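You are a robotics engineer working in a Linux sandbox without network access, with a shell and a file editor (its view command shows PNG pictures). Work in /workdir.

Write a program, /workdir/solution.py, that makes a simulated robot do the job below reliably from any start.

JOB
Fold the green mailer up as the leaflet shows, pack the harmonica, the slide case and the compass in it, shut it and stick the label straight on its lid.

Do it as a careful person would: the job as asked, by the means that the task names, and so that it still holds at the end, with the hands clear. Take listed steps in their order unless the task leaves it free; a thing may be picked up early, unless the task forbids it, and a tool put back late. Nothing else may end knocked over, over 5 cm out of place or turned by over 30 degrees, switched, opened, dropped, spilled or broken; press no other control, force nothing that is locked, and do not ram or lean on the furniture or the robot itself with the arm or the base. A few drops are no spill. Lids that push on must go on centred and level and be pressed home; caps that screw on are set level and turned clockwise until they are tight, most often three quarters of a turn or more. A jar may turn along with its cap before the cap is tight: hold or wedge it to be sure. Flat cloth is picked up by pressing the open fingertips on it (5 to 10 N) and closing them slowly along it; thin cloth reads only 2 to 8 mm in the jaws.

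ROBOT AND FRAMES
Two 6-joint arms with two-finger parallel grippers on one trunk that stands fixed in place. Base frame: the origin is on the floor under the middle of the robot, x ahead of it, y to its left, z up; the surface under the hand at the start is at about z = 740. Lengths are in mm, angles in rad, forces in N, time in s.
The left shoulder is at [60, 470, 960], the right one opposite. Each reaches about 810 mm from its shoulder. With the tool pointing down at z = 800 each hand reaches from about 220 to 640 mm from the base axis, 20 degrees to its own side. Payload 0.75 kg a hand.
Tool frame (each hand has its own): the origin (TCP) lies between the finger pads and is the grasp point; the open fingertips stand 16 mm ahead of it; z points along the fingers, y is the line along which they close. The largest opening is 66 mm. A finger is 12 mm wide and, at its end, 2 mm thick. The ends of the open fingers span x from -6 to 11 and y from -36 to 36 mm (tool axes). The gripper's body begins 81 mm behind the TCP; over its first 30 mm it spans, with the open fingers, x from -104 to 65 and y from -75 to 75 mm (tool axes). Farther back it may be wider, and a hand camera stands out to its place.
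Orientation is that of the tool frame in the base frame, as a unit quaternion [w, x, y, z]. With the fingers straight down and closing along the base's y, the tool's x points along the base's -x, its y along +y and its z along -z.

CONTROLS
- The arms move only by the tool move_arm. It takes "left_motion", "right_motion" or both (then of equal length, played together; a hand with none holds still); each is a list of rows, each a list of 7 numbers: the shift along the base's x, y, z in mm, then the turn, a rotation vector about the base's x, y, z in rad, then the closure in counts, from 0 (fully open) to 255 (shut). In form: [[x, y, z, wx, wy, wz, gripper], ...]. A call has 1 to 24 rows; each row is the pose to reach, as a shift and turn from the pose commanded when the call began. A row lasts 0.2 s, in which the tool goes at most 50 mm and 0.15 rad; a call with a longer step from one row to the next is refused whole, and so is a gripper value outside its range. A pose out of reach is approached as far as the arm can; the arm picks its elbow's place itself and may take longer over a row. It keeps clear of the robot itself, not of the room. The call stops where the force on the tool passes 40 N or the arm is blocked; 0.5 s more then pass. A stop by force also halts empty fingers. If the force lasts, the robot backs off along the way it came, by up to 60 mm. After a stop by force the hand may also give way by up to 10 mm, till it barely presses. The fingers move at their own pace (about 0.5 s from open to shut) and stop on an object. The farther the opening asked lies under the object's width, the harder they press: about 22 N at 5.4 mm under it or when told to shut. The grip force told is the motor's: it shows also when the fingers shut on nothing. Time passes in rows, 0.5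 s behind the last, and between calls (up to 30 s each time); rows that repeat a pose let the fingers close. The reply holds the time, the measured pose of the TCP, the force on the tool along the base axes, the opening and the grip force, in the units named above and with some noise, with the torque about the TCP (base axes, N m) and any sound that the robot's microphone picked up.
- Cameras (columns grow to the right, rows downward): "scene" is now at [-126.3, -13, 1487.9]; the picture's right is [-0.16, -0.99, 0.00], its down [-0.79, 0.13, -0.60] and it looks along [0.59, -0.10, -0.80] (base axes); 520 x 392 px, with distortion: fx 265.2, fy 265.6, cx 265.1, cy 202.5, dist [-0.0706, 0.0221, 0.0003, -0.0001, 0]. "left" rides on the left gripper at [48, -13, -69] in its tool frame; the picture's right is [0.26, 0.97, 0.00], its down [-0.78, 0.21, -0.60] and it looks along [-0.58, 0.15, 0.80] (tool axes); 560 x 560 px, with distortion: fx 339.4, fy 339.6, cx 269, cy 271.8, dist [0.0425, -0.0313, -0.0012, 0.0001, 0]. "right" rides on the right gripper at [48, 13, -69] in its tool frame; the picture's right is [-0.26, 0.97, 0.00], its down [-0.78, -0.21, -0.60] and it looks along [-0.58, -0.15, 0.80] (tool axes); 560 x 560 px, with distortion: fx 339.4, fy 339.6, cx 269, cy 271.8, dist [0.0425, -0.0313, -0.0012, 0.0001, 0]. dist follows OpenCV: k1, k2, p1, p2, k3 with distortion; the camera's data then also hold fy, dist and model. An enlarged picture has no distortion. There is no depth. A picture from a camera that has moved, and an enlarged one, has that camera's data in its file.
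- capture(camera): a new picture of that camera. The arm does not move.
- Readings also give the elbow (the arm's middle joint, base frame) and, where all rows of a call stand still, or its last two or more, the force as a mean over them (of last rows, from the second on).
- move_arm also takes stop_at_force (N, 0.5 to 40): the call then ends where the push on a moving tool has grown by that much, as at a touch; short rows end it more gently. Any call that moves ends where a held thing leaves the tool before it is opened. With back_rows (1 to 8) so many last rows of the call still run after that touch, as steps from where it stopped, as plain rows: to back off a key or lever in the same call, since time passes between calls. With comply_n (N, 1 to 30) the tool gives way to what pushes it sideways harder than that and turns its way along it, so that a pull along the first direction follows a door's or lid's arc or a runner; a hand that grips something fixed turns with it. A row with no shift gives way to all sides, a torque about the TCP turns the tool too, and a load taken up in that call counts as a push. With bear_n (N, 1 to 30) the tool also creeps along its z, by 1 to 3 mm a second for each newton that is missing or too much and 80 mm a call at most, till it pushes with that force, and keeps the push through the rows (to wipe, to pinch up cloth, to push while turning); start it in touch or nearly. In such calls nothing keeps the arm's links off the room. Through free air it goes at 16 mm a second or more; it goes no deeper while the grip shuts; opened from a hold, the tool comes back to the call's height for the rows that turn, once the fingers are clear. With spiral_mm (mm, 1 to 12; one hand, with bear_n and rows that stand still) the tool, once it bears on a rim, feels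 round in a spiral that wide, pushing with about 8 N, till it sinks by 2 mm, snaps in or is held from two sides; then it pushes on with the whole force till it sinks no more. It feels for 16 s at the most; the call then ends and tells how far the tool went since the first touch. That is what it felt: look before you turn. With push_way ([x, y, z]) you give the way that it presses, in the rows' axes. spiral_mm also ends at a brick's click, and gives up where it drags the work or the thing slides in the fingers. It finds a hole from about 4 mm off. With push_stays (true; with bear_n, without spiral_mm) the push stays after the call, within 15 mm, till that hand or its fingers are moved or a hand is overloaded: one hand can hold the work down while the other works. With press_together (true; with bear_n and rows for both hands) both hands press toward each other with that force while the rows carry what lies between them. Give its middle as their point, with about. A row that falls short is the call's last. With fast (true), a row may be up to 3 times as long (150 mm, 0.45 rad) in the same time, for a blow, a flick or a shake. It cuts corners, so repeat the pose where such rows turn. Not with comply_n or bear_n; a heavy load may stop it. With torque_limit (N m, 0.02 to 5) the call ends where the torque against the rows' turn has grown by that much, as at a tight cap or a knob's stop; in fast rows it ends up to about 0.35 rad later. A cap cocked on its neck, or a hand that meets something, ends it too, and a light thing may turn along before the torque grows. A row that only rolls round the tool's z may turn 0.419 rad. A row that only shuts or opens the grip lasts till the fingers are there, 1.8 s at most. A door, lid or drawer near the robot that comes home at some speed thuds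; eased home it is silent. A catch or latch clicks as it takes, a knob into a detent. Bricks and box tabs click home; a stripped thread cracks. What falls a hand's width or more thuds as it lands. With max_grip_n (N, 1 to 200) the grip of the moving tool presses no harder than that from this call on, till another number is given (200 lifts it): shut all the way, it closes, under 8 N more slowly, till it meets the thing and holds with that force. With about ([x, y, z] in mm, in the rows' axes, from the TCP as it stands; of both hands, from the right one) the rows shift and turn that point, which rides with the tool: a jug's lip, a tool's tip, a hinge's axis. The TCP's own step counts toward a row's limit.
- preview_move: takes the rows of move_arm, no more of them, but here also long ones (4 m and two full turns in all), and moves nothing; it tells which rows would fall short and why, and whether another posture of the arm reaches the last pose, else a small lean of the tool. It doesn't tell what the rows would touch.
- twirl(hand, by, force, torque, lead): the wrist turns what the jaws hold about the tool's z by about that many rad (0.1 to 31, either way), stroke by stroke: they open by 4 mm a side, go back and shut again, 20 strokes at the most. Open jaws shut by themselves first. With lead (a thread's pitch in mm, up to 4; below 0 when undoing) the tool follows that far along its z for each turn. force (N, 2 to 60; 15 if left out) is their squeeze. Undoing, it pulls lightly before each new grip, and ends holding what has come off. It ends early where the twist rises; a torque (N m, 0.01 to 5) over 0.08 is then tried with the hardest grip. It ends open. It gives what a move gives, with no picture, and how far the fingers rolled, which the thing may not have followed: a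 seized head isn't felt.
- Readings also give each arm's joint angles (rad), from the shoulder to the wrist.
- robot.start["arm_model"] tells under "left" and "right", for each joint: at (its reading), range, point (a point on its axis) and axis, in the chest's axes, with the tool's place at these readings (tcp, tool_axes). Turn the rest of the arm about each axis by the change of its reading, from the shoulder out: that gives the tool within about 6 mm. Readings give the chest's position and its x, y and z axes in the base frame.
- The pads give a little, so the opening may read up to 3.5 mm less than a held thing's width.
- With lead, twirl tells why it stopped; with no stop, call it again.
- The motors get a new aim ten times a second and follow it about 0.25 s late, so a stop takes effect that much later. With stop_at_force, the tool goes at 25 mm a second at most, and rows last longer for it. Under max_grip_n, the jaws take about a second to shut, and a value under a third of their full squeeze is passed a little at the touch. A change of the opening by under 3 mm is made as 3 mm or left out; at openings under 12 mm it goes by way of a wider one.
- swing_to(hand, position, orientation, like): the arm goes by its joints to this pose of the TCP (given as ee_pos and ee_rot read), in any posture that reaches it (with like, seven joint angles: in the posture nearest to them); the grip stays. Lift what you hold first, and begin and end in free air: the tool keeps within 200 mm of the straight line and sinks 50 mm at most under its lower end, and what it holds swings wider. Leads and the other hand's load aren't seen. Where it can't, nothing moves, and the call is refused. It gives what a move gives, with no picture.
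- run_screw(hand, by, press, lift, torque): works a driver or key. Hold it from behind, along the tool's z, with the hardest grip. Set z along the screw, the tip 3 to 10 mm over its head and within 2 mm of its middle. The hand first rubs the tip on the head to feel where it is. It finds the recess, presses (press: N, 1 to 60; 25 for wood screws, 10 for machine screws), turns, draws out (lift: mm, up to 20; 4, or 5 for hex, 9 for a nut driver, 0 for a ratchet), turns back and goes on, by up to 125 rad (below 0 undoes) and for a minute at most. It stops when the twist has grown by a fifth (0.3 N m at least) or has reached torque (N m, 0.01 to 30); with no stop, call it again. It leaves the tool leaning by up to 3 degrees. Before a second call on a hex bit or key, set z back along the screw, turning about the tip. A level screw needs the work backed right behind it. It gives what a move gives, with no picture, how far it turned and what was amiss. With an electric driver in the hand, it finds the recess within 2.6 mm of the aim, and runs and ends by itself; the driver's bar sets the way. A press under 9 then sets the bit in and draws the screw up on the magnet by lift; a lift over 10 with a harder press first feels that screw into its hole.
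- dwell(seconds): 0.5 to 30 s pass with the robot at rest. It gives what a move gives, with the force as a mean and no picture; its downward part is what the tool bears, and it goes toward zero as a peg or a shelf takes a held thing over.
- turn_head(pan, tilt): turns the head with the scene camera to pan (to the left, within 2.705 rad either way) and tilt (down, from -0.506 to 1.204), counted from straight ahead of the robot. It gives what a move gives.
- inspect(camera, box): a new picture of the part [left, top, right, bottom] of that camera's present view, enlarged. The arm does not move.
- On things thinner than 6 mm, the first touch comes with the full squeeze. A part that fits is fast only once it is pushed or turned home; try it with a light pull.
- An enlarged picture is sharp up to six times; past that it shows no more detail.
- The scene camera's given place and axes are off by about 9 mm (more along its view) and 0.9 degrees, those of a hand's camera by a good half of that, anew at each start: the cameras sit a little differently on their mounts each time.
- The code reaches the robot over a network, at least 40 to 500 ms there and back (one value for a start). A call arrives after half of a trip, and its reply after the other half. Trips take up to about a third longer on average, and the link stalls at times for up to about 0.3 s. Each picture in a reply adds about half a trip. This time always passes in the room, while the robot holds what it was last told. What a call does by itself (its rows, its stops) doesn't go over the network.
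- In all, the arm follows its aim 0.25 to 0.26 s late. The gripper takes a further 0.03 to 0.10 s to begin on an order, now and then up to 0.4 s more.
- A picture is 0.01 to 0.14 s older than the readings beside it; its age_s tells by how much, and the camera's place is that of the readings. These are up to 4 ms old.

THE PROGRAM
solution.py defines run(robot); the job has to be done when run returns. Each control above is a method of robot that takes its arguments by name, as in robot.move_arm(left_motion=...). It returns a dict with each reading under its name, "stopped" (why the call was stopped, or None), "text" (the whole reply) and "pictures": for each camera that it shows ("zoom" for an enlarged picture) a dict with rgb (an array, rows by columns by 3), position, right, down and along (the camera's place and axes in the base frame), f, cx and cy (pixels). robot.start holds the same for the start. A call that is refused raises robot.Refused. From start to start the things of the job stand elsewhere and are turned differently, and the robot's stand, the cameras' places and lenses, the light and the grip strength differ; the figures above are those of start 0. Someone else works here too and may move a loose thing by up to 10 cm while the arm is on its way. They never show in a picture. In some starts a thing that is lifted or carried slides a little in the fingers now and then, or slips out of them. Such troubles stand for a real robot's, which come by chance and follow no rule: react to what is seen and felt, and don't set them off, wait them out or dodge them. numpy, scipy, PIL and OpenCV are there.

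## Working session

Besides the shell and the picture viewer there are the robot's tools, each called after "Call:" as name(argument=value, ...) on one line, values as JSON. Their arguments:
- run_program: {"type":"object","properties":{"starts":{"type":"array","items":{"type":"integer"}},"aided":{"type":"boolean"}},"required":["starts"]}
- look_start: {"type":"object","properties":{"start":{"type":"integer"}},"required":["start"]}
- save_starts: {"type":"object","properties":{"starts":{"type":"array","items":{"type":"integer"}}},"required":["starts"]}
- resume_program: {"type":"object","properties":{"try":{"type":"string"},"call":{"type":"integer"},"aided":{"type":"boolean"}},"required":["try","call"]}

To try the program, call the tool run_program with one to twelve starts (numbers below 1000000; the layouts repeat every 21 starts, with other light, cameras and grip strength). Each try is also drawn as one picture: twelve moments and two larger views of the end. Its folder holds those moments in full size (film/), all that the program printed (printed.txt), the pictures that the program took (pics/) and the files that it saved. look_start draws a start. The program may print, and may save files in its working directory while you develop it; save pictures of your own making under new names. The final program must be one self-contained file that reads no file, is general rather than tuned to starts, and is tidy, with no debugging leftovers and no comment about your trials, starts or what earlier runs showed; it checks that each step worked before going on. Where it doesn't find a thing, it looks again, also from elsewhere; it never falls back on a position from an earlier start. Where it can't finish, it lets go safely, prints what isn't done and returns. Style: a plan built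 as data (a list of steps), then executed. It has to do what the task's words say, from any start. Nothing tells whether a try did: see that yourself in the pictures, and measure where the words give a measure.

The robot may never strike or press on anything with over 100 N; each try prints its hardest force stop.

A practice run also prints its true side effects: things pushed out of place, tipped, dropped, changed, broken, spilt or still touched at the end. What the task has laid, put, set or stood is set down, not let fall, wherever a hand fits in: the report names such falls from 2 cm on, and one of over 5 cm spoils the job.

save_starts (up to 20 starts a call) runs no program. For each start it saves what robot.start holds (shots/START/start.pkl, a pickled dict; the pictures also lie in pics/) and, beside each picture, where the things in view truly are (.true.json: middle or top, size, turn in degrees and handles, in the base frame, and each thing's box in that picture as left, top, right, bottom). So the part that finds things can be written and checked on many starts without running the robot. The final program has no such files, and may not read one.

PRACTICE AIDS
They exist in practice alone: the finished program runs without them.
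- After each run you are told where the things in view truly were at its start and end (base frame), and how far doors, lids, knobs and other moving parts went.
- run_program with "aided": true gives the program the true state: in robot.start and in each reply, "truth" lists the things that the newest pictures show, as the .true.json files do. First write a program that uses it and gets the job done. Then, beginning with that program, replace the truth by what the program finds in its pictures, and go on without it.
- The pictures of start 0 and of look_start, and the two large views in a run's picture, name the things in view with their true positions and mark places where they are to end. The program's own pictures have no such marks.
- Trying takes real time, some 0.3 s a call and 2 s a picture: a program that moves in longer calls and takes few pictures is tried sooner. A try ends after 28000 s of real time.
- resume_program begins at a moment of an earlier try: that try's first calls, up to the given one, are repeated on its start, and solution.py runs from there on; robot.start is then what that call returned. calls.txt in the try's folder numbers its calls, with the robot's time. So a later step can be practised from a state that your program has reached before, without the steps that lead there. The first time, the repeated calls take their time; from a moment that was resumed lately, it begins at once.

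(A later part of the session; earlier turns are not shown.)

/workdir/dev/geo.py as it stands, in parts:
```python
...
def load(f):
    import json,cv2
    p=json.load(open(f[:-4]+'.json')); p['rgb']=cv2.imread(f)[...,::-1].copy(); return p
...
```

View /workdir/pics/a.png

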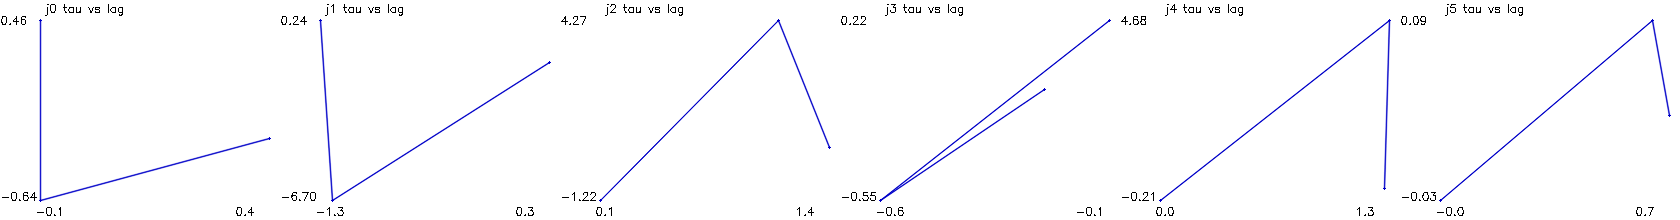

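```bash
cd /workdir && wc -l dev/*.py && cat dev/core.py
```

```text
   68 dev/blank.py
   14 dev/body.py
   21 dev/cal1.py
   24 dev/cal2.py
  211 dev/core.py
   56 dev/geo.py
   24 dev/kin.py
   13 dev/plot.py
   20 dev/rect.py
   50 dev/rig.py
   12 dev/sheet.py
   20 dev/sv1.py
   15 dev/sv2.py
   13 dev/top.py
  561 total
from geo import *
from blank import *
import pickle,os,glob
HANDS=('left','right'); SIDE={'left':1,'right':-1}
TIP=np.array([2.5,0,16.])
TABLE=740.
np.set_printoptions(precision=1,suppress=True,linewidth=200)
def lagmodel(h,q,s):
    g=grav(h,q)
    mid=np.array([0,.07+.145*g[1],.1*g[2],0,.05,0]); half=np.array([.13,.145*g[1]-.09,.55,.15,.25,.2])
    return np.radians(mid-half*s)
def ik1(h,p,R,near=None):
    q,d=ik(h,p,R)
    if q is None: raise ValueError('%s out of reach %s %.0f'%(h,p,d))
    if near is None: return q[0]
    return min(q,key=lambda a:np.abs(a-near).sum())
class Rig:
    def __init__(s,robot):
        s.robot=robot; s.log=[]; s.r=dict(robot.start); s.T={}
        s.off={h:np.zeros(6) for h in HANDS}; s.mount={h:np.zeros(6) for h in HANDS}
        s.cmd={h:s.read(h) for h in HANDS}
        s.qd={h:s.q(h) for h in HANDS}; s.dir={h:np.zeros(6) for h in HANDS}; s.trim={h:np.zeros(6) for h in HANDS}
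        s.goal={h:s.tip(h) for h in HANDS}
        s.grip={h:int(round(255*(1-min(66,s.r[h+'_width'])/66))) for h in HANDS}
        s.n=0; s.note(robot.start,'start'); s.n=0
    # --- dev
    def note(s,r,tag):
        s.r={**s.r,**r}; s.n+=1
        for t in r.get('truth',[]) or []: s.T[t['name'].replace('green mailer ','')]={**t,'n':s.n}
        e={k:v for k,v in s.r.items() if k not in('arm_model',)}
        e['tag']=tag; e['cmd']=dict(s.cmd); e['goal']=dict(s.goal); e['n']=s.n; e['tip']={h:s.tip(h) for h in HANDS}
        e['pictures']=r.get('pictures',{}); s.log.append(e)
        if tag=='move' or tag=='swing':
            extra=[l for l in r['text'].split('\n') if not l.startswith(('time','left_','right_','chest','head','left joints','right joints','stops so far'))]
            if extra: print('  [%d]'%s.n,' | '.join(extra)[:250])
        return r
    def save(s): pickle.dump(s.log,open('log.pkl','wb'))
    def mark(s,name):
        st={k:v for k,v in s.__dict__.items() if k not in('robot','log')}
        st['r']={k:v for k,v in s.r.items() if k!='pictures'}
        pickle.dump(st,open('state_%s.pkl'%name,'wb')); print('MARK',name,'call',s.n)
    def restore(s,path):
        s.__dict__.update(pickle.load(open(path,'rb')))
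    def angles(s):
        ab={'front wall':'F','back wall':'B','left front ear':'lfe','right front ear':'rfe','left back ear':'lbe','right back ear':'rbe','left outer wall':'lo','left wall top':'lt','left inner wall':'li','right outer wall':'ro','right wall top':'rt','right inner wall':'ri','lid':'L','left lid wing':'lw','right lid wing':'rw'}
        t=s.T['green mailer']
        return 'box %d,%d,%d,%d/%d '%(*t['centre'],t['yaw'],t['tilt'])+' '.join('%s=%d%s'%(ab.get(k,k),t['now'],'' if t['n']==s.n else '?') for k,t in s.T.items() if 'now' in t and abs(t['now'])>=1)
    # --- readings
    def read(s,h): return np.array(s.r[h+'_ee_pos']),q2R(s.r[h+'_ee_rot'])
    def q(s,h): return np.delete(s.r[h+'_joint angles'],2)
    def true(s,h):
        q=s.q(h);p0,R0=fk(h,q);p1,R1=fk(h,q+s.off[h]);p,R=s.read(h)
        return p+p1-p0,R1
    def tip(s,h):
        p,R=s.true(h); return p+R@TIP,R
    def err(s,h): return s.tip(h)[0]-s.goal[h][0]
    # --- motion
    def swing(s,h,p,R):
        p=np.array(p,float); q=ik1(h,p-R@TIP,R)-s.off[h]; d=np.sign(q-s.q(h))
        pc,Rc=fk(h,q-lagmodel(h,q,d))
        r=s.robot.swing_to(hand=h,position=[float(x) for x in pc],orientation=R2q(Rc),like=[float(x) for x in np.insert(q,2,0)])
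        s.cmd[h]=(pc,Rc); s.qd[h]=q; s.dir[h]=d; s.goal[h]=(p,R); s.trim[h]=np.zeros(6); return s.note(r,'swing')
    def send(s,C,**kw):
        """C: hand -> list of commanded (p,R,grip)"""
        out={h:[] for h in C}; last={h:s.cmd[h] for h in C}
        for k in range(len(next(iter(C.values())))):
            m=max(max(np.linalg.norm(C[h][k][0]-last[h][0])/46,np.linalg.norm(logR(C[h][k][1]@last[h][1].T))/.125) for h in C); m=max(1,int(np.ceil(m)))
            for h in C:
                p,R,gr=C[h][k];p0,R0=last[h];d=logR(R@R0.T)
                out[h]+=[(p0+(p-p0)*t,rv(d*t)@R0,gr) for t in np.arange(1,m+1)/m]; last[h]=(p,R)
        n=len(next(iter(out.values())));k=0
        while k<n:
            m=min(24,n-k)
            while any(np.linalg.norm(logR(w[1]@s.cmd[h][1].T))>1.3 for h in out for w in out[h][k:k+m]): m-=1
            a={h+'_motion':[[*map(float,w[0]-s.cmd[h][0]),*map(float,logR(w[1]@s.cmd[h][1].T)),int(w[2])] for w in P[k:k+m]] for h,P in out.items()}
            r=s.robot.move_arm(**a,**kw)
            for h,P in out.items(): s.cmd[h]=P[k+m-1][:2]; s.grip[h]=P[k+m-1][2]
            s.note(r,'move'); k+=m
            short=[h for h in out if h+' hand out of reach' in r['text']]
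            if r['stopped']:
                for h in out: s.cmd[h]=s.read(h)
                raise RuntimeError('stop')
            if short: raise RuntimeError('short')
        return r
    def follow(s,paths,**kw):
        """paths: hand -> list of true tip poses (p,R[,grip]), one a row"""
        C={}
        for h,P in paths.items():
            C[h]=[]; gr=s.grip[h]
            for w in P:
                q=ik1(h,w[0]-w[1]@TIP,w[1],s.qd[h])-s.off[h]
                s.dir[h]=np.clip(s.dir[h]+(q-s.qd[h])/np.radians(.08),-1,1); s.qd[h]=q; s.trim[h]*=.9
                if len(w)>2: gr=w[2]
                C[h].append((*fk(h,q-lagmodel(h,q,s.dir[h])+s.trim[h]),gr))
            s.goal[h]=(np.array(P[-1][0],float),P[-1][1])
        return s.send(C,**kw)
    def go(s,goals,v=30,w=0.11,hold=0,**kw):
        """goals: hand -> list of waypoints (p,R[,grip]); straight legs"""
        goals={h:(g if isinstance(g,list) else [g]) for h,g in goals.items()}
        P={h:[] for h in goals}; cur={h:(*s.goal[h],s.grip[h]) for h in goals}
        for k in range(max(len(g) for g in goals.values())):
            G={h:g[min(k,len(g)-1)] for h,g in goals.items()}
            G={h:(np.array(g[0],float),g[1],g[2] if len(g)>2 else cur[h][2]) for h,g in G.items()}
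            n=max(1,*[int(np.ceil(max(np.linalg.norm(G[h][0]-cur[h][0])/v,np.linalg.norm(logR(G[h][1]@cur[h][1].T))/w)-1e-6)) for h in G])
            for h,g in G.items():
                p0,R0,g0=cur[h]; d=logR(g[1]@R0.T)
                P[h]+=[(p0+(g[0]-p0)*t,rv(d*t)@R0,int(round(g0+(g[2]-g0)*t))) for t in np.arange(1,n+1)/n]; cur[h]=g
        for h in P: P[h]+=[P[h][-1]]*hold
        return s.follow(P,**kw)
    def settle(s,hands,tol=1.0,tries=3):
        for _ in range(tries):
            C={}
            for h in hands:
                e=s.err(h)
                if np.linalg.norm(e)<tol: continue
                p,R,P,A=fk(h,s.q(h),True);J=np.cross(A,p+R@TIP-P).T[:,:3]
                dq=np.zeros(6);dq[:3]=-np.linalg.solve(J.T@J+np.eye(3)*400,J.T@e)
                for j in range(3):
                    if abs(dq[j])*np.linalg.norm(J[:,j])<tol*.4: continue
                    new=np.sign(dq[j])
                    qc=s.q(h)[j]+dq[j]-lagmodel(h,s.qd[h],np.full(6,new))[j]
                    old=s.qd[h][j]-lagmodel(h,s.qd[h],s.dir[h])[j]+s.trim[h][j]
                    if s.dir[h][j]*new>.9: qc=old+dq[j]
                    s.dir[h][j]=new; s.trim[h][j]=qc-s.qd[h][j]+lagmodel(h,s.qd[h],s.dir[h])[j]
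                C[h]=[(*fk(h,s.qd[h]-lagmodel(h,s.qd[h],s.dir[h])+s.trim[h]),s.grip[h])]
            if not C: break
            s.send(C)
    # --- cameras
    def cap(s,c): return s.fix(c,s.note(s.robot.capture(camera=c),'cap '+c)['pictures'][c])
    def zoom(s,c,box): return s.fix(c,s.note(s.robot.inspect(camera=c,box=[int(b) for b in box]),'zoom '+c)['pictures']['zoom'])
    def fix(s,c,p):
        if c=='scene': q=moved(p,s.scene_d,np.asarray(p['position'])) if hasattr(s,'scene_d') else p
        else: q=handcam(c,s.q(c),p,np.r_[s.off[c],s.mount[c]])
        s.log[-1]['cam']={k:v for k,v in q.items() if k!='rgb'}
        return q
    def look(s,X,half=170):
        u=project(s.scene0,X);r=half*s.scene0['f']/np.linalg.norm(X-s.scene0['position'])
        return s.zoom('scene',[u[0]-r,u[1]-r*.75,u[0]+r,u[1]+r*.75])
def handcam(h,q,p,x):
    p0,R0=fk(h,q);p1,R1=fk(h,q+x[:6]);Rc=R0.T@camR(p);pc=R0.T@(p['position']-p0)
    o=dict(p);o['position']=p1+R1@(pc+x[9:12]);o['right'],o['down'],o['along']=(R1@rv(x[6:9])@Rc).T;return o
def find_blank(p):
    """coarse pose of the flat blank from a picture"""
    S=3.;gx,gy=np.meshgrid(np.arange(100,760,S),np.arange(-420,420,S),indexing='ij')
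    u=project(p,np.stack([gx,gy,np.full(gx.shape,TABLE+3)],-1)).astype(np.float32)
    m=cv2.remap(greenmask(p['rgb']).astype(np.float32),u[...,0],u[...,1],cv2.INTER_LINEAR)
    best=(-1e9,)
    for yaw in np.radians(np.arange(-180,180,4)):
        k=np.zeros((201,201),np.float32);xy=B2W((0,0,yaw),POLY)[:,:2]/S+100
        cv2.fillPoly(k,[np.int32(xy[:,::-1].round())],1)
        sc=cv2.filter2D(m,-1,k,borderType=cv2.BORDER_CONSTANT);i=np.unravel_index(sc.argmax(),sc.shape)
        if sc[i]>best[0]: best=(sc[i],gx[i],gy[i],yaw,sc[i]/k.sum())
    return np.array(best[1:4]),best[4]
VIEWS=[(20,15,0,60,-80,330),(70,10,-50,0,-40,300),(80,35,40,60,-60,260),(45,0,70,40,-100,330),(90,25,-100,20,-120,260),(60,30,0,-20,-150,220),(30,20,-130,40,-120,300)]
def calibrate(g):
    pose=g.box; data={h:[] for h in HANDS}
    for h in HANDS:
        sg=SIDE[h]
        for az,tilt,roll,ay,ax,dist in VIEWS:
            R=Rz(-sg*az)@Ry(-tilt)@Rz(sg*roll)@DOWN
            look=R@unit([-0.72,0.18*sg,0.66])*0+R@unit([-0.35,0.1*sg,0.93])
            aim=np.array([pose[0]+ay,pose[1]-sg*ax,TABLE]); p=aim-look*dist-R@[48,0,-69]+R@TIP
            p[0]=max(p[0],290)
            for k in range(30):
                q,d=ik(h,p-R@TIP,R)
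                if q is not None and d<585: break
                p=p+unit((SH[h]-p)*[1,1,0])*10
            try: g.swing(h,p,R)
            except g.robot.Refused as e: print(e); continue
            raw=g.note(g.robot.capture(camera=h),'cap '+h)['pictures'][h]; c=g.fix(h,raw)
            f=fitcam(c,pose)
            if f is None or np.median(abs(f['res'][f['ok']]))>.6: print('bad view',h,az); continue
            ok=f['ok']&(abs(f['res'])<1.5)
            idx=np.nonzero(ok)[0]
            data[h].append((g.q(h),raw,PS[idx],f['tgt'][ok],f['n'][ok]))
            pose=solve_cal(g,data,pose)
        g.swing(h,[300,400*sg,1000],DOWN)
    g.box=pose
def solve_cal(g,data,pose):
    def res(x):
        r=[(x[:2]-g.box[:2])/20,[(x[2]-g.box[2])/.03]]
        for i,h in enumerate(HANDS):
            y=x[3+12*i:15+12*i]
            r.append(y/np.r_[np.radians([.5,.5,.7,2.5,2.5,2.5]),[.008]*3,[3]*3])
            for q,raw,P,t,n in data[h]:
                e=((project(handcam(h,q,raw,y),B2W(x[:3],P))-t)*n).sum(1); r.append(e/1.0*np.sqrt(20/len(e)))
        return np.concatenate(r)
    x0=np.r_[pose,g.off['left'],g.mount['left'],g.off['right'],g.mount['right']]
    s=least_squares(res,x0,x_scale=np.r_[1,1,.003,([.003]*9+[1]*3)*2],max_nfev=8);x=s.x
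    for i,h in enumerate(HANDS): g.off[h]=x[3+12*i:9+12*i];g.mount[h]=x[9+12*i:15+12*i]
    g.calcost=s.cost
    return x[:3]
def startup(g):
    g.swing('right',[300,-400,1000],DOWN); g.swing('left',[300,400,1000],DOWN)
    g.note(g.robot.turn_head(pan=0.0,tilt=0.95),'head')
    sc=g.cap('scene'); g.box,score=find_blank(sc); g.scene0={k:v for k,v in sc.items() if k!='rgb'}
    z=g.look(B2W(g.box,np.array([0,70.])),300)
    f=fitcam(z,g.box,prior=(.003,3)); 
    calibrate(g)
    f=fitcam(z,g.box,prior=(.02,10)); g.scene_d=f['d']; g.scene0=moved(g.scene0,f['d'],np.asarray(z['position']))
    tp=truepose(g.T)
    print('box',g.box[:2],np.degrees(g.box[2]).round(2),'true',tp[:2],np.degrees(tp[2]).round(2),'cost',round(g.calcost))
    for h in HANDS: print(h,np.degrees(g.off[h]),np.degrees(g.mount[h][:3]),g.mount[h][3:])
def W(g,x,y,z=0):
    return B2W(g.box,np.array([x,y],float),TABLE+z)
def BR(g): return rv([0,0,g.box[2]])
def lean(g,h,az,tilt,yaxis):
    """tool whose body leans by tilt toward azimuth az (box frame, 0=+x, 90=+y); tool y nearest to azimuth yaxis"""
    a,t,y=np.radians([az,tilt,yaxis])
    z=-np.array([np.cos(a)*np.sin(t),np.sin(a)*np.sin(t),np.cos(t)])
    return BR(g)@tool(z,[np.cos(y),np.sin(y),0])
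```

```bash
cd /workdir && cat dev/geo.py && cat dev/blank.py && cat solution.py && cat dev/sheet.py
```

```text
import numpy as np
from scipy.spatial.transform import Rotation as Ro
def rv(v): return Ro.from_rotvec(np.asarray(v,float)).as_matrix()
def logR(R): return Ro.from_matrix(R).as_rotvec()
def Rx(d): return rv([np.radians(d),0,0])
def Ry(d): return rv([0,np.radians(d),0])
def Rz(d): return rv([0,0,np.radians(d)])
def q2R(q): return Ro.from_quat([q[1],q[2],q[3],q[0]]).as_matrix()
def R2q(R):
    x=Ro.from_matrix(R).as_quat(); return [float(x[3]),float(x[0]),float(x[1]),float(x[2])]
def unit(v): v=np.asarray(v,float); return v/np.linalg.norm(v)
DOWN=np.diag([-1.,1,-1])
SH={'left':np.array([60,470,960.]),'right':np.array([60,-470,960.])}
LO=np.array([-3.05,-1.815,0.035,-3.05,-1.83,-3.05]);HI=np.array([3.05,1.2217,3.1,3.05,2.199,3.05])
def ik(hand,p,R):
    """joint angles (6) with wrist pitch>=0 and the flipped one, plus wrist distance"""
    s=-1 if hand=='left' else 1
    w=np.asarray(p,float)-200*R[:,2]-SH[hand]
    az=np.arctan2(w[1],w[0]); r=np.hypot(w[0],w[1]); d=np.linalg.norm(w)
    a,b=np.hypot(59.55,300),300.; off=np.arctan2(59.55,300)
    if d>a+b: return None,d
    e=np.arccos((d*d-a*a-b*b)/(2*a*b))
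    th=np.arctan2(r,w[2])-np.arctan2(b*np.sin(e),a+b*np.cos(e))
    q2=th-off; q3=e+off
    M=(rv([0,0,az])@rv([0,q2+q3,0])).T@R
    A,B,C=Ro.from_matrix(M).as_euler('ZYZ')
    wrap=lambda x:(x+np.pi)%(2*np.pi)-np.pi
    return [np.array([s*az,q2,q3,s*A,B,s*C]),np.array([s*az,q2,q3,s*wrap(A+np.pi),-B,s*wrap(C+np.pi)])],d
def tool(z,y):
    z=unit(z);y=np.asarray(y,float);y=unit(y-z*(y@z));return np.c_[np.cross(y,z),y,z]
def camR(p): 
    R=np.c_[p['right'],p['down'],p['along']]; u,s,vt=np.linalg.svd(R); return u@vt
def project(p,X):
    X=np.asarray(X,float); c=(X-np.asarray(p['position']))@camR(p)
    x,y=c[...,0]/c[...,2],c[...,1]/c[...,2]
    if 'dist' in p and p['dist'] is not None:
        k1,k2,p1,p2,k3=p['dist']; r=x*x+y*y; f=1+k1*r+k2*r*r+k3*r**3
        x,y=x*f+2*p1*x*y+p2*(r+2*x*x),y*f+p1*(r+2*y*y)+2*p2*x*y
    return np.stack([p['f']*x+p['cx'],p.get('fy',p['f'])*y+p['cy']],-1)
def load(f):
    import json,cv2
    p=json.load(open(f[:-4]+'.json')); p['rgb']=cv2.imread(f)[...,::-1].copy(); return p
def fk(hand,q,full=False):
    s=-1 if hand=='left' else 1
    R=np.eye(3);p=SH[hand].copy();P=[];A=[]
    for qi,ax,l in zip(q,([0,0,s],[0,1,0],[0,1,0],[0,0,s],[0,1,0],[0,0,s]),([0,0,0],[59.55,0,300],[0,0,200],[0,0,100],[0,0,104.7],[0,0,95])):
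        P.append(p);A.append(R@ax);R=R@rv(np.array(ax)*qi);p=p+R@l
    return (p,R,np.array(P),np.array(A)) if full else (p,R)
def grav(hand,q):
    """gravity torque per joint in N m (rough link masses)"""
    p,R,P,A=fk(hand,q,True)
    ms=[(1,.79,P[1]*.3+P[2]*.7),(2,.32,(P[2]+P[3])/2),(3,.41,P[3]*.5+P[4]*.5),(4,.115,P[4]*.5+P[5]*.5),(5,.85,P[5]+R@[-12,0,-5])]
    t=np.zeros(6)
    for j,m,c in ms:
        for i in range(j+1): t[i]+=A[i]@np.cross(c-P[i],[0,0,-9.81*m])/1000
    return t
from geo import *
import cv2
from scipy.ndimage import map_coordinates
from scipy.optimize import least_squares
HALF=[(0,-104.5),(6,-106),(10,-110.5),(11,-115.3),(96,-115.3),(96,-113.8),(122.5,-111.8),(148,-97.8),(148,-63.5),(145,-60.5),(130,-60.5),None,(150,-58),(158,-58),(158,-54),(220.5,-51),(220.5,51),(158,54),(158,58),(150,58),None,(145,60.5),(148,63.5),(148,97.8),(122.5,111.8),(104,113.2),None,(105,123.5),(115,133.5),(126,147.5),(137,164),(137,201.5),(89,218),(88.5,225.5),(83,226),(83,254),(81,263.5),(76,271),(68.5,276),(59,278),(0,278)]
def samples(step=4.,half=HALF):
    P=[];N=[]
    for sg in (1,-1):
        for a,b in zip(half[:-1],half[1:]):
            if a is None or b is None: continue
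            a=np.array(a,float);b=np.array(b,float);L=np.linalg.norm(b-a)
            if L<6: continue
            t=(b-a)/L;n=np.array([t[1],-t[0]]);k=max(1,int((L-3)/step))
            for s in (np.arange(k)+.5)/k*(L-3)+1.5:
                P.append((a+t*s)*[sg,1]);N.append(n*[sg,1])
    return np.array(P),np.array(N)
POLY=np.array([p for p in HALF if p]+[(-p[0],p[1]) for p in HALF[::-1] if p],float)
PS,NS=samples()
def greenness(rgb):
    f=rgb.astype(np.float32); return f[...,1]-(f[...,0]+f[...,2])/2
def greenmask(rgb):
    f=cv2.GaussianBlur(rgb.astype(np.float32),(0,0),1.0)
    return (f[...,1]-(f[...,0]+f[...,2])/2)/(f.mean(-1)+8)>0.24
def moved(p,d,about):
    """camera turned by d[:3] about a point and shifted by d[3:]"""
    r=rv(d[:3]);R=r@camR(p);q=dict(p);q['position']=r@(np.asarray(p['position'])-about)+about+d[3:]
    q['right'],q['down'],q['along']=R.T;return q
def B2W(pose,xy,z=742.8):
    c,s=np.cos(pose[2]),np.sin(pose[2])
    return np.stack([pose[0]+c*xy[...,0]-s*xy[...,1],pose[1]+s*xy[...,0]+c*xy[...,1],np.full(xy.shape[:-1],z)],-1)
def edges(p,X,X2,G,V,rad):
    u=project(p,X);t=project(p,X2)-u;t/=np.linalg.norm(t,axis=1)[:,None]
    front=((X-p['position'])@camR(p))[:,2]>20
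    H,W=G.shape
    return u,t,front&(u[:,0]>3)&(u[:,0]<W-4)&(u[:,1]>3)&(u[:,1]<H-4)
def fitcam(p,pose,rads=(60,40,25,12,6,3,3),prior=(0.08,15)):
    X=B2W(pose,PS);Tn=B2W(pose,PS+np.c_[-NS[:,1],NS[:,0]]*.5);Xo=B2W(pose,PS+NS*.5)
    G=cv2.GaussianBlur(greenness(p['rgb']),(0,0),0.7);V=cv2.GaussianBlur(p['rgb'].astype(np.float32).mean(-1),(0,0),1)
    m=greenmask(p['rgb']); lev=np.median(G[m]); vg=np.median(V[m])
    dark=cv2.morphologyEx(((V<0.75*vg)&~m).astype(np.uint8),cv2.MORPH_OPEN,np.ones((11,11)));dark=cv2.dilate(dark,np.ones((11,11))).astype(np.float32)
    d=np.zeros(6);c0=np.asarray(p['position'],float);q=p
    for rad in rads:
        u,t,ok=edges(q,X,Tn,G,V,rad); n=np.c_[t[:,1],-t[:,0]]; n*=np.sign(((project(q,Xo)-u)*n).sum(1))[:,None]
        s=np.arange(-rad-2,rad+2.01,.5);pts=u[:,None]+s[None,:,None]*n[:,None]
        g=map_coordinates(G,[pts[...,1],pts[...,0]],order=1,mode='nearest');dk=map_coordinates(dark,[pts[...,1],pts[...,0]],order=0,cval=1)
        gr=(g[:,:-4]-g[:,4:])*(dk[:,2:-2]==0);k=np.argmax(gr*(1-.3*np.abs(s[2:-2])/rad),1);i=np.arange(len(k));k=np.clip(k,1,gr.shape[1]-2)
        a,b,c=gr[i,k-1],gr[i,k],gr[i,k+1];off=s[2:-2][k]+.5*np.clip(.5*(a-c)/np.minimum(a-2*b+c,-1e-6),-1,1)
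        ok&=b>0.2*lev;tgt=u+off[:,None]*n
        if ok.sum()<12: return None
        sc=max(.5,rad/8)
        def f(d):
            r=((project(moved(p,d,c0),X[ok])-tgt[ok])*n[ok]).sum(1)/sc
            return np.r_[np.sign(r)*np.sqrt(np.log1p(r*r)),d[:3]/prior[0],d[3:]/prior[1]]
        sol=least_squares(f,d,x_scale=[.01]*3+[2]*3);d=sol.x;q=moved(p,d,c0)
    res=((project(q,X)-tgt)*n).sum(1)
    cov=np.linalg.inv(sol.jac.T@sol.jac)
    return dict(cam=q,d=d,ok=ok,res=res,X=X,tgt=tgt,n=n,cov=cov)
def draw(p,pose):
    im=p['rgb'][...,::-1].copy()
    X=B2W(pose,PS);ok=((X-p['position'])@camR(p))[:,2]>20
    for u in project(p,X[ok]):
        if abs(u).max()<2000: cv2.circle(im,(int(u[0]*4),int(u[1]*4)),4,(0,0,255),-1,cv2.LINE_AA,2)
    return im
def truepose(T):
    ref={'front wall':(0,-56.5),'back wall':(0,56.5),'left outer wall':(-98.2,0),'right outer wall':(98.2,0),'left wall top':(-156.2,0),'right wall top':(156.2,0),'left inner wall':(-163,0),'right inner wall':(163,0),'left front ear':(-95,-86.5),'right front ear':(95,-86.5),'left back ear':(-95,86.5),'right back ear':(95,86.5)}
    A=np.array([v for k,v in ref.items() if k in T]);Bv=np.array([T[k]['pivot'][:2] for k in ref if k in T])
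    t=T['green mailer']
    return least_squares(lambda x:(B2W(x,A)[:,:2]-Bv).ravel(),[*t['centre'][:2],np.radians(t['yaw'])]).x
import sys; sys.path.insert(0,'/workdir/dev')
from core import *
def run(robot):
    g=Rig(robot); g.restore('/workdir/runs/008_start11/state_cal.pkl')
    try:
        h='right'
        R=lean(g,h,0,15,-90); P=W(g,190,110)
        g.swing(h,P+[0,0,90],R); g.go({h:(P+[0,0,12],R,255)})
        g.go({h:(P+[0,0,-8],R)},v=2.5)
        for d in ([1,0,0],[0,1,0]):
            for k in (4,8,12,18,24,12,0,-12,-24,0): g.go({h:(P+[0,0,-8]+k*np.array(d),R)},v=4)
        g.go({h:(P+[0,0,100],R)})
    finally: g.save()
import cv2,numpy as np,glob,sys,os
# usage: sheet.py out cols scale files...
def sheet(out,cols,scale,files):
    ims=[]
    for f in files:
        im=cv2.imread(f); im=cv2.resize(im,None,fx=scale,fy=scale,interpolation=cv2.INTER_AREA if scale<1 else cv2.INTER_CUBIC)
        cv2.putText(im,os.path.basename(f)[:-4],(3,14),0,0.5,(0,255,255),1); ims.append(im)
    H=max(i.shape[0] for i in ims);W=max(i.shape[1] for i in ims)
    rows=-(-len(ims)//cols);S=np.zeros((rows*H,cols*W,3),np.uint8)
    for k,im in enumerate(ims): S[k//cols*H:k//cols*H+im.shape[0],k%cols*W:k%cols*W+im.shape[1]]=im
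    cv2.imwrite(out,S)
if __name__=='__main__': sheet(sys.argv[1],int(sys.argv[2]),float(sys.argv[3]),sys.argv[4:])
```

View /workdir/start0/pics/000_scene.png

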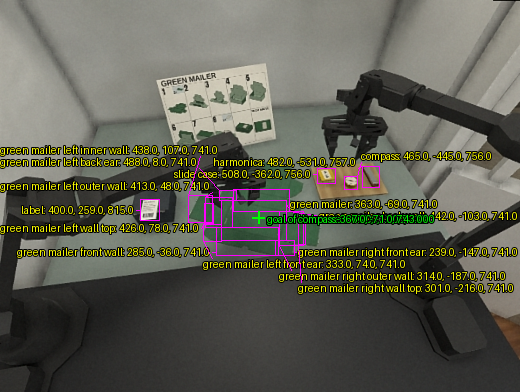

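```bash
cd /workdir && ls runs runs/008_start11 runs/008_start11/pics pics | head -120; python3 -c "
import pickle
s=pickle.load(open('runs/008_start11/state_cal.pkl','rb'))
for k,t in s['T'].items(): print(k,{a:b for a,b in t.items() if a not in ('name','box')})
" | cut -c1-330
```

```text
pics:
a.png
rect_raw.png
sheet0.png
sheet1.png

runs:
002_start0
003_start11
004_start11
005_start11
006_start11
007_start3
008_start11
009_start11
010_start11
011_start11
012_start11

runs/008_start11:
calls.txt
film
film.png
log.pkl
pics
printed.txt
solution.py
state_cal.pkl

runs/008_start11/pics:
000_left.json
000_left.png
000_right.json
000_right.png
000_scene.json
000_scene.png
005_scene.json
005_scene.png
006_zoom.json
006_zoom.png
008_left.json
008_left.png
011_left.json
011_left.png
013_left.json
013_left.png
016_left.json
016_left.png
018_left.json
018_left.png
022_left.json
022_left.png
024_left.json
024_left.png
028_right.json
028_right.png
031_right.json
031_right.png
033_right.json
033_right.png
036_right.json
036_right.png
038_right.json
038_right.png
041_right.json
041_right.png
043_right.json
043_right.png
green mailer {'centre': [356.0, -4.0, 741.0], 'size': [196.0, 113.0, 3.0], 'yaw': -90.0, 'tilt': 0, 'foot_top_z': [740.0, 743.0], 'n': 35}
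harmonica {'centre': [379.0, -297.0, 757.0], 'size': [100.0, 27.0, 18.0], 'yaw': 5.0, 'tilt': 0, 'foot_top_z': [748.0, 766.0], 'n': 35}
inside {'top': [360.0, -4.0, 743.0], 'size': [152.0, 86.0], 'yaw': -90.0, 'n': 35}
slide case {'centre': [365.0, -468.0, 756.0], 'size': [54.0, 54.0, 17.0], 'yaw': 6.0, 'tilt': 0, 'foot_top_z': [748.0, 765.0], 'n': 35}
compass {'centre': [402.0, -382.0, 756.0], 'size': [50.0, 50.0, 16.0], 'yaw': -18.0, 'tilt': 0, 'foot_top_z': [748.0, 764.0], 'n': 35}
label {'centre': [367.0, 372.0, 815.0], 'size': [50.0, 76.0, 0.0], 'yaw': -97.0, 'tilt': 0, 'foot_top_z': [815.0, 816.0], 'n': 35}
front wall {'centre': [271.0, -4.0, 741.0], 'moves': 'turns', 'axis': [0.01, 1.0, 0.0], 'pivot': [299.0, -4.0, 741.0], 'now': 0.0, 'shut_open': [90.0, 0.0], 'n': 34}
left front ear {'centre': [272.0, 116.0, 741.0], 'handles': [[277.0, 136.0, 741.0]], 'moves': 'turns', 'axis': [1.0, -0.01, 0.0], 'pivot': [270.0, 91.0, 741.0], 'now': -0.0, 'shut_open': [90.0, 0.0], 'n': 35}
left outer wall {'centre': [357.0, 123.0, 741.0], 'moves': 'turns', 'axis': [1.0, -0.01, 0.0], 'pivot': [356.0, 94.0, 741.0], 'now': -0.0, 'shut_open': [90.0, 0.0], 'n': 35}
right front ear {'centre': [271.0, -123.0, 741.0], 'handles': [[275.0, -143.0, 741.0]], 'moves': 'turns', 'axis': [-1.0, 0.01, 0.0], 'pivot': [269.0, -99.0, 741.0], 'now': -0.0, 'shut_open': [90.0, 0.0], 'n': 35}
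back wall {'centre': [442.0, -5.0, 741.0], 'moves': 'turns', 'axis': [-0.01, -1.0, 0.0], 'pivot': [412.0, -5.0, 741.0], 'now': -0.0, 'shut_open': [90.0, 0.0], 'n': 34}
right outer wall {'centre': [355.0, -132.0, 741.0], 'moves': 'turns', 'axis': [-1.0, 0.01, 0.0], 'pivot': [355.0, -102.0, 741.0], 'now': -0.0, 'shut_open': [90.0, 0.0], 'n': 35}
left wall top {'centre': [357.0, 156.0, 741.0], 'moves': 'turns', 'axis': [1.0, -0.01, 0.0], 'pivot': [357.0, 152.0, 741.0], 'now': 0.0, 'shut_open': [90.0, 0.0], 'n': 35}
left back ear {'centre': [441.0, 115.0, 741.0], 'handles': [[437.0, 135.0, 741.0]], 'moves': 'turns', 'axis': [1.0, -0.01, 0.0], 'pivot': [443.0, 90.0, 741.0], 'now': 0.0, 'shut_open': [90.0, 0.0], 'n': 19}
right wall top {'centre': [355.0, -164.0, 741.0], 'moves': 'turns', 'axis': [-1.0, 0.01, 0.0], 'pivot': [355.0, -160.0, 741.0], 'now': 0.0, 'shut_open': [90.0, 0.0], 'n': 35}
left inner wall {'centre': [357.0, 187.0, 741.0], 'handles': [[357.0, 208.0, 741.0]], 'moves': 'turns', 'axis': [1.0, -0.01, 0.0], 'pivot': [357.0, 159.0, 741.0], 'now': 0.0, 'shut_open': [90.0, 0.0], 'n': 35}
keepsake board {'centre': [382.0, -382.0, 744.0], 'size': [160.0, 260.0, 8.0], 'yaw': 2.0, 'tilt': 0, 'foot_top_z': [740.0, 748.0], 'n': 35}
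label feeder {'centre': [412.0, 366.0, 777.0], 'size': [120.0, 118.0, 75.0], 'yaw': -97.0, 'tilt': 0, 'foot_top_z': [740.0, 815.0], 'n': 35}
right inner wall {'centre': [355.0, -196.0, 741.0], 'handles': [[354.0, -217.0, 741.0]], 'moves': 'turns', 'axis': [-1.0, 0.01, 0.0], 'pivot': [355.0, -167.0, 741.0], 'now': 0.0, 'shut_open': [90.0, 0.0], 'n': 35}
left lid wing {'centre': [527.0, 103.0, 741.0], 'handles': [[539.0, 123.0, 741.0]], 'moves': 'turns', 'axis': [1.0, -0.01, 0.0], 'pivot': [524.0, 82.0, 741.0], 'now': 0.0, 'shut_open': [90.0, 0.0], 'n': 19}
lid {'centre': [525.0, -5.0, 741.0], 'moves': 'turns', 'axis': [-0.01, -1.0, 0.0], 'pivot': [470.0, -5.0, 741.0], 'now': -0.0, 'shut_open': [90.0, 0.0], 'n': 30}
right back ear {'centre': [439.0, -125.0, 741.0], 'handles': [[435.0, -144.0, 741.0]], 'moves': 'turns', 'axis': [-1.0, 0.01, 0.0], 'pivot': [441.0, -100.0, 741.0], 'now': 0.0, 'shut_open': [90.0, 0.0], 'n': 34}
right lid wing {'centre': [526.0, -114.0, 741.0], 'handles': [[537.0, -133.0, 741.0]], 'moves': 'turns', 'axis': [-1.0, 0.01, 0.0], 'pivot': [523.0, -92.0, 741.0], 'now': 0.0, 'shut_open': [90.0, 0.0], 'n': 34}
```

View /workdir/runs/008_start11/pics/006_zoom.png

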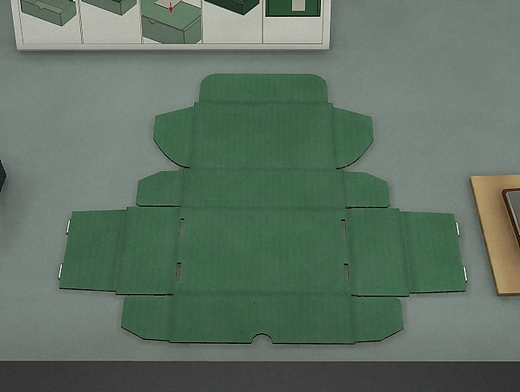

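```bash
cd /workdir && ls runs/00[2-7]*/pics | grep zoom | head -40; cat dev/plot.py; cat dev/body.py
```

```text
004_zoom.json
004_zoom.png
005_zoom.json
005_zoom.png
006_zoom.json
006_zoom.png
007_zoom.json
007_zoom.png
008_zoom.json
008_zoom.png
009_zoom.json
009_zoom.png
010_zoom.json
010_zoom.png
011_zoom.json
011_zoom.png
010_zoom.json
010_zoom.png
016_zoom.json
016_zoom.png
019_zoom.json
019_zoom.png
006_zoom.json
006_zoom.png
007_zoom.json
007_zoom.png
008_zoom.json
008_zoom.png
012_zoom.json
012_zoom.png
013_zoom.json
013_zoom.png
016_zoom.json
016_zoom.png
018_zoom.json
018_zoom.png
021_zoom.json
021_zoom.png
022_zoom.json
022_zoom.png
import cv2,numpy as np
def panel(series,title='',W=320,H=220,dots=False):
    im=np.full((H,W,3),255,np.uint8);X=np.concatenate([s[0] for s in series]);Y=np.concatenate([s[1] for s in series])
    x0,x1,y0,y1=X.min(),X.max()+1e-9,Y.min(),Y.max()+1e-9
    cols=[(200,0,0),(0,0,200),(0,150,0),(0,150,200),(150,0,150),(0,0,0),(150,150,0),(100,100,255)]
    for (x,y),c in zip(series,cols*5):
        p=np.c_[40+(np.array(x)-x0)/(x1-x0)*(W-50),H-20-(np.array(y)-y0)/(y1-y0)*(H-40)].astype(np.int32)
        if not dots: cv2.polylines(im,[p],False,c,1,cv2.LINE_AA)
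        for u in p: cv2.circle(im,tuple(map(int,u)),1,c,-1)
    for t,u in ((title,(45,12)),('%.2f'%y1,(0,24)),('%.2f'%y0,(0,H-20)),('%.1f'%x0,(35,H-5)),('%.1f'%x1,(W-45,H-5))): cv2.putText(im,t,u,0,.38,(0,0,0),1)
    return im
def grid(ims,cols,out='/workdir/pics/a.png'):
    ims=ims+[ims[0]*0]*(-len(ims)%cols);cv2.imwrite(out,np.vstack([np.hstack(ims[i:i+cols]) for i in range(0,len(ims),cols)]))
from geo import *
import pickle,re
from scipy.optimize import least_squares
D=[]
for y,z,R,t in pickle.load(open('../runs/010_start11/prev.pkl','rb')):
    m=re.search(r"row (\d+): ([^;]*); short by ([\d.]+) mm and ([\d.]+)",t)
    if not m: print('none',t[:80]);continue
    if 'body' not in m[2] or m[1]=='1': print(m[0]);continue
    x=350-10*(int(m[1])-1)+float(m[3]);D.append((np.array([x,y,z]),R))
pts={'d405':[[-104,sy*22,zz] for sy in(-1,1) for zz in(-95,-130)],'rail':[[xx,sy*75,zz] for sy in(-1,1) for zz in(-81,-100) for xx in(-25,15)],'cam':[[65,13,-75]],'wrist':[[xx,yy,-200] for xx in(-25,25) for yy in (-35,35)],'fing':[[xx,yy,-50] for xx in(-28,28) for yy in(-25,25)],'tip':[[0,0,16]]}
for p,R in sorted(D,key=lambda d:d[0][0]):
    o={k:min(((p+R@v) for v in V),key=lambda a:a[0]) for k,V in pts.items()}
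    k=sorted(o,key=lambda k:o[k][0])
    print(p.round(),' '.join('%s %d/%d'%(a,o[a][0],o[a][2]) for a in k[:2]),end=' || ' if np.random.rand()<.6 else '\n')
```

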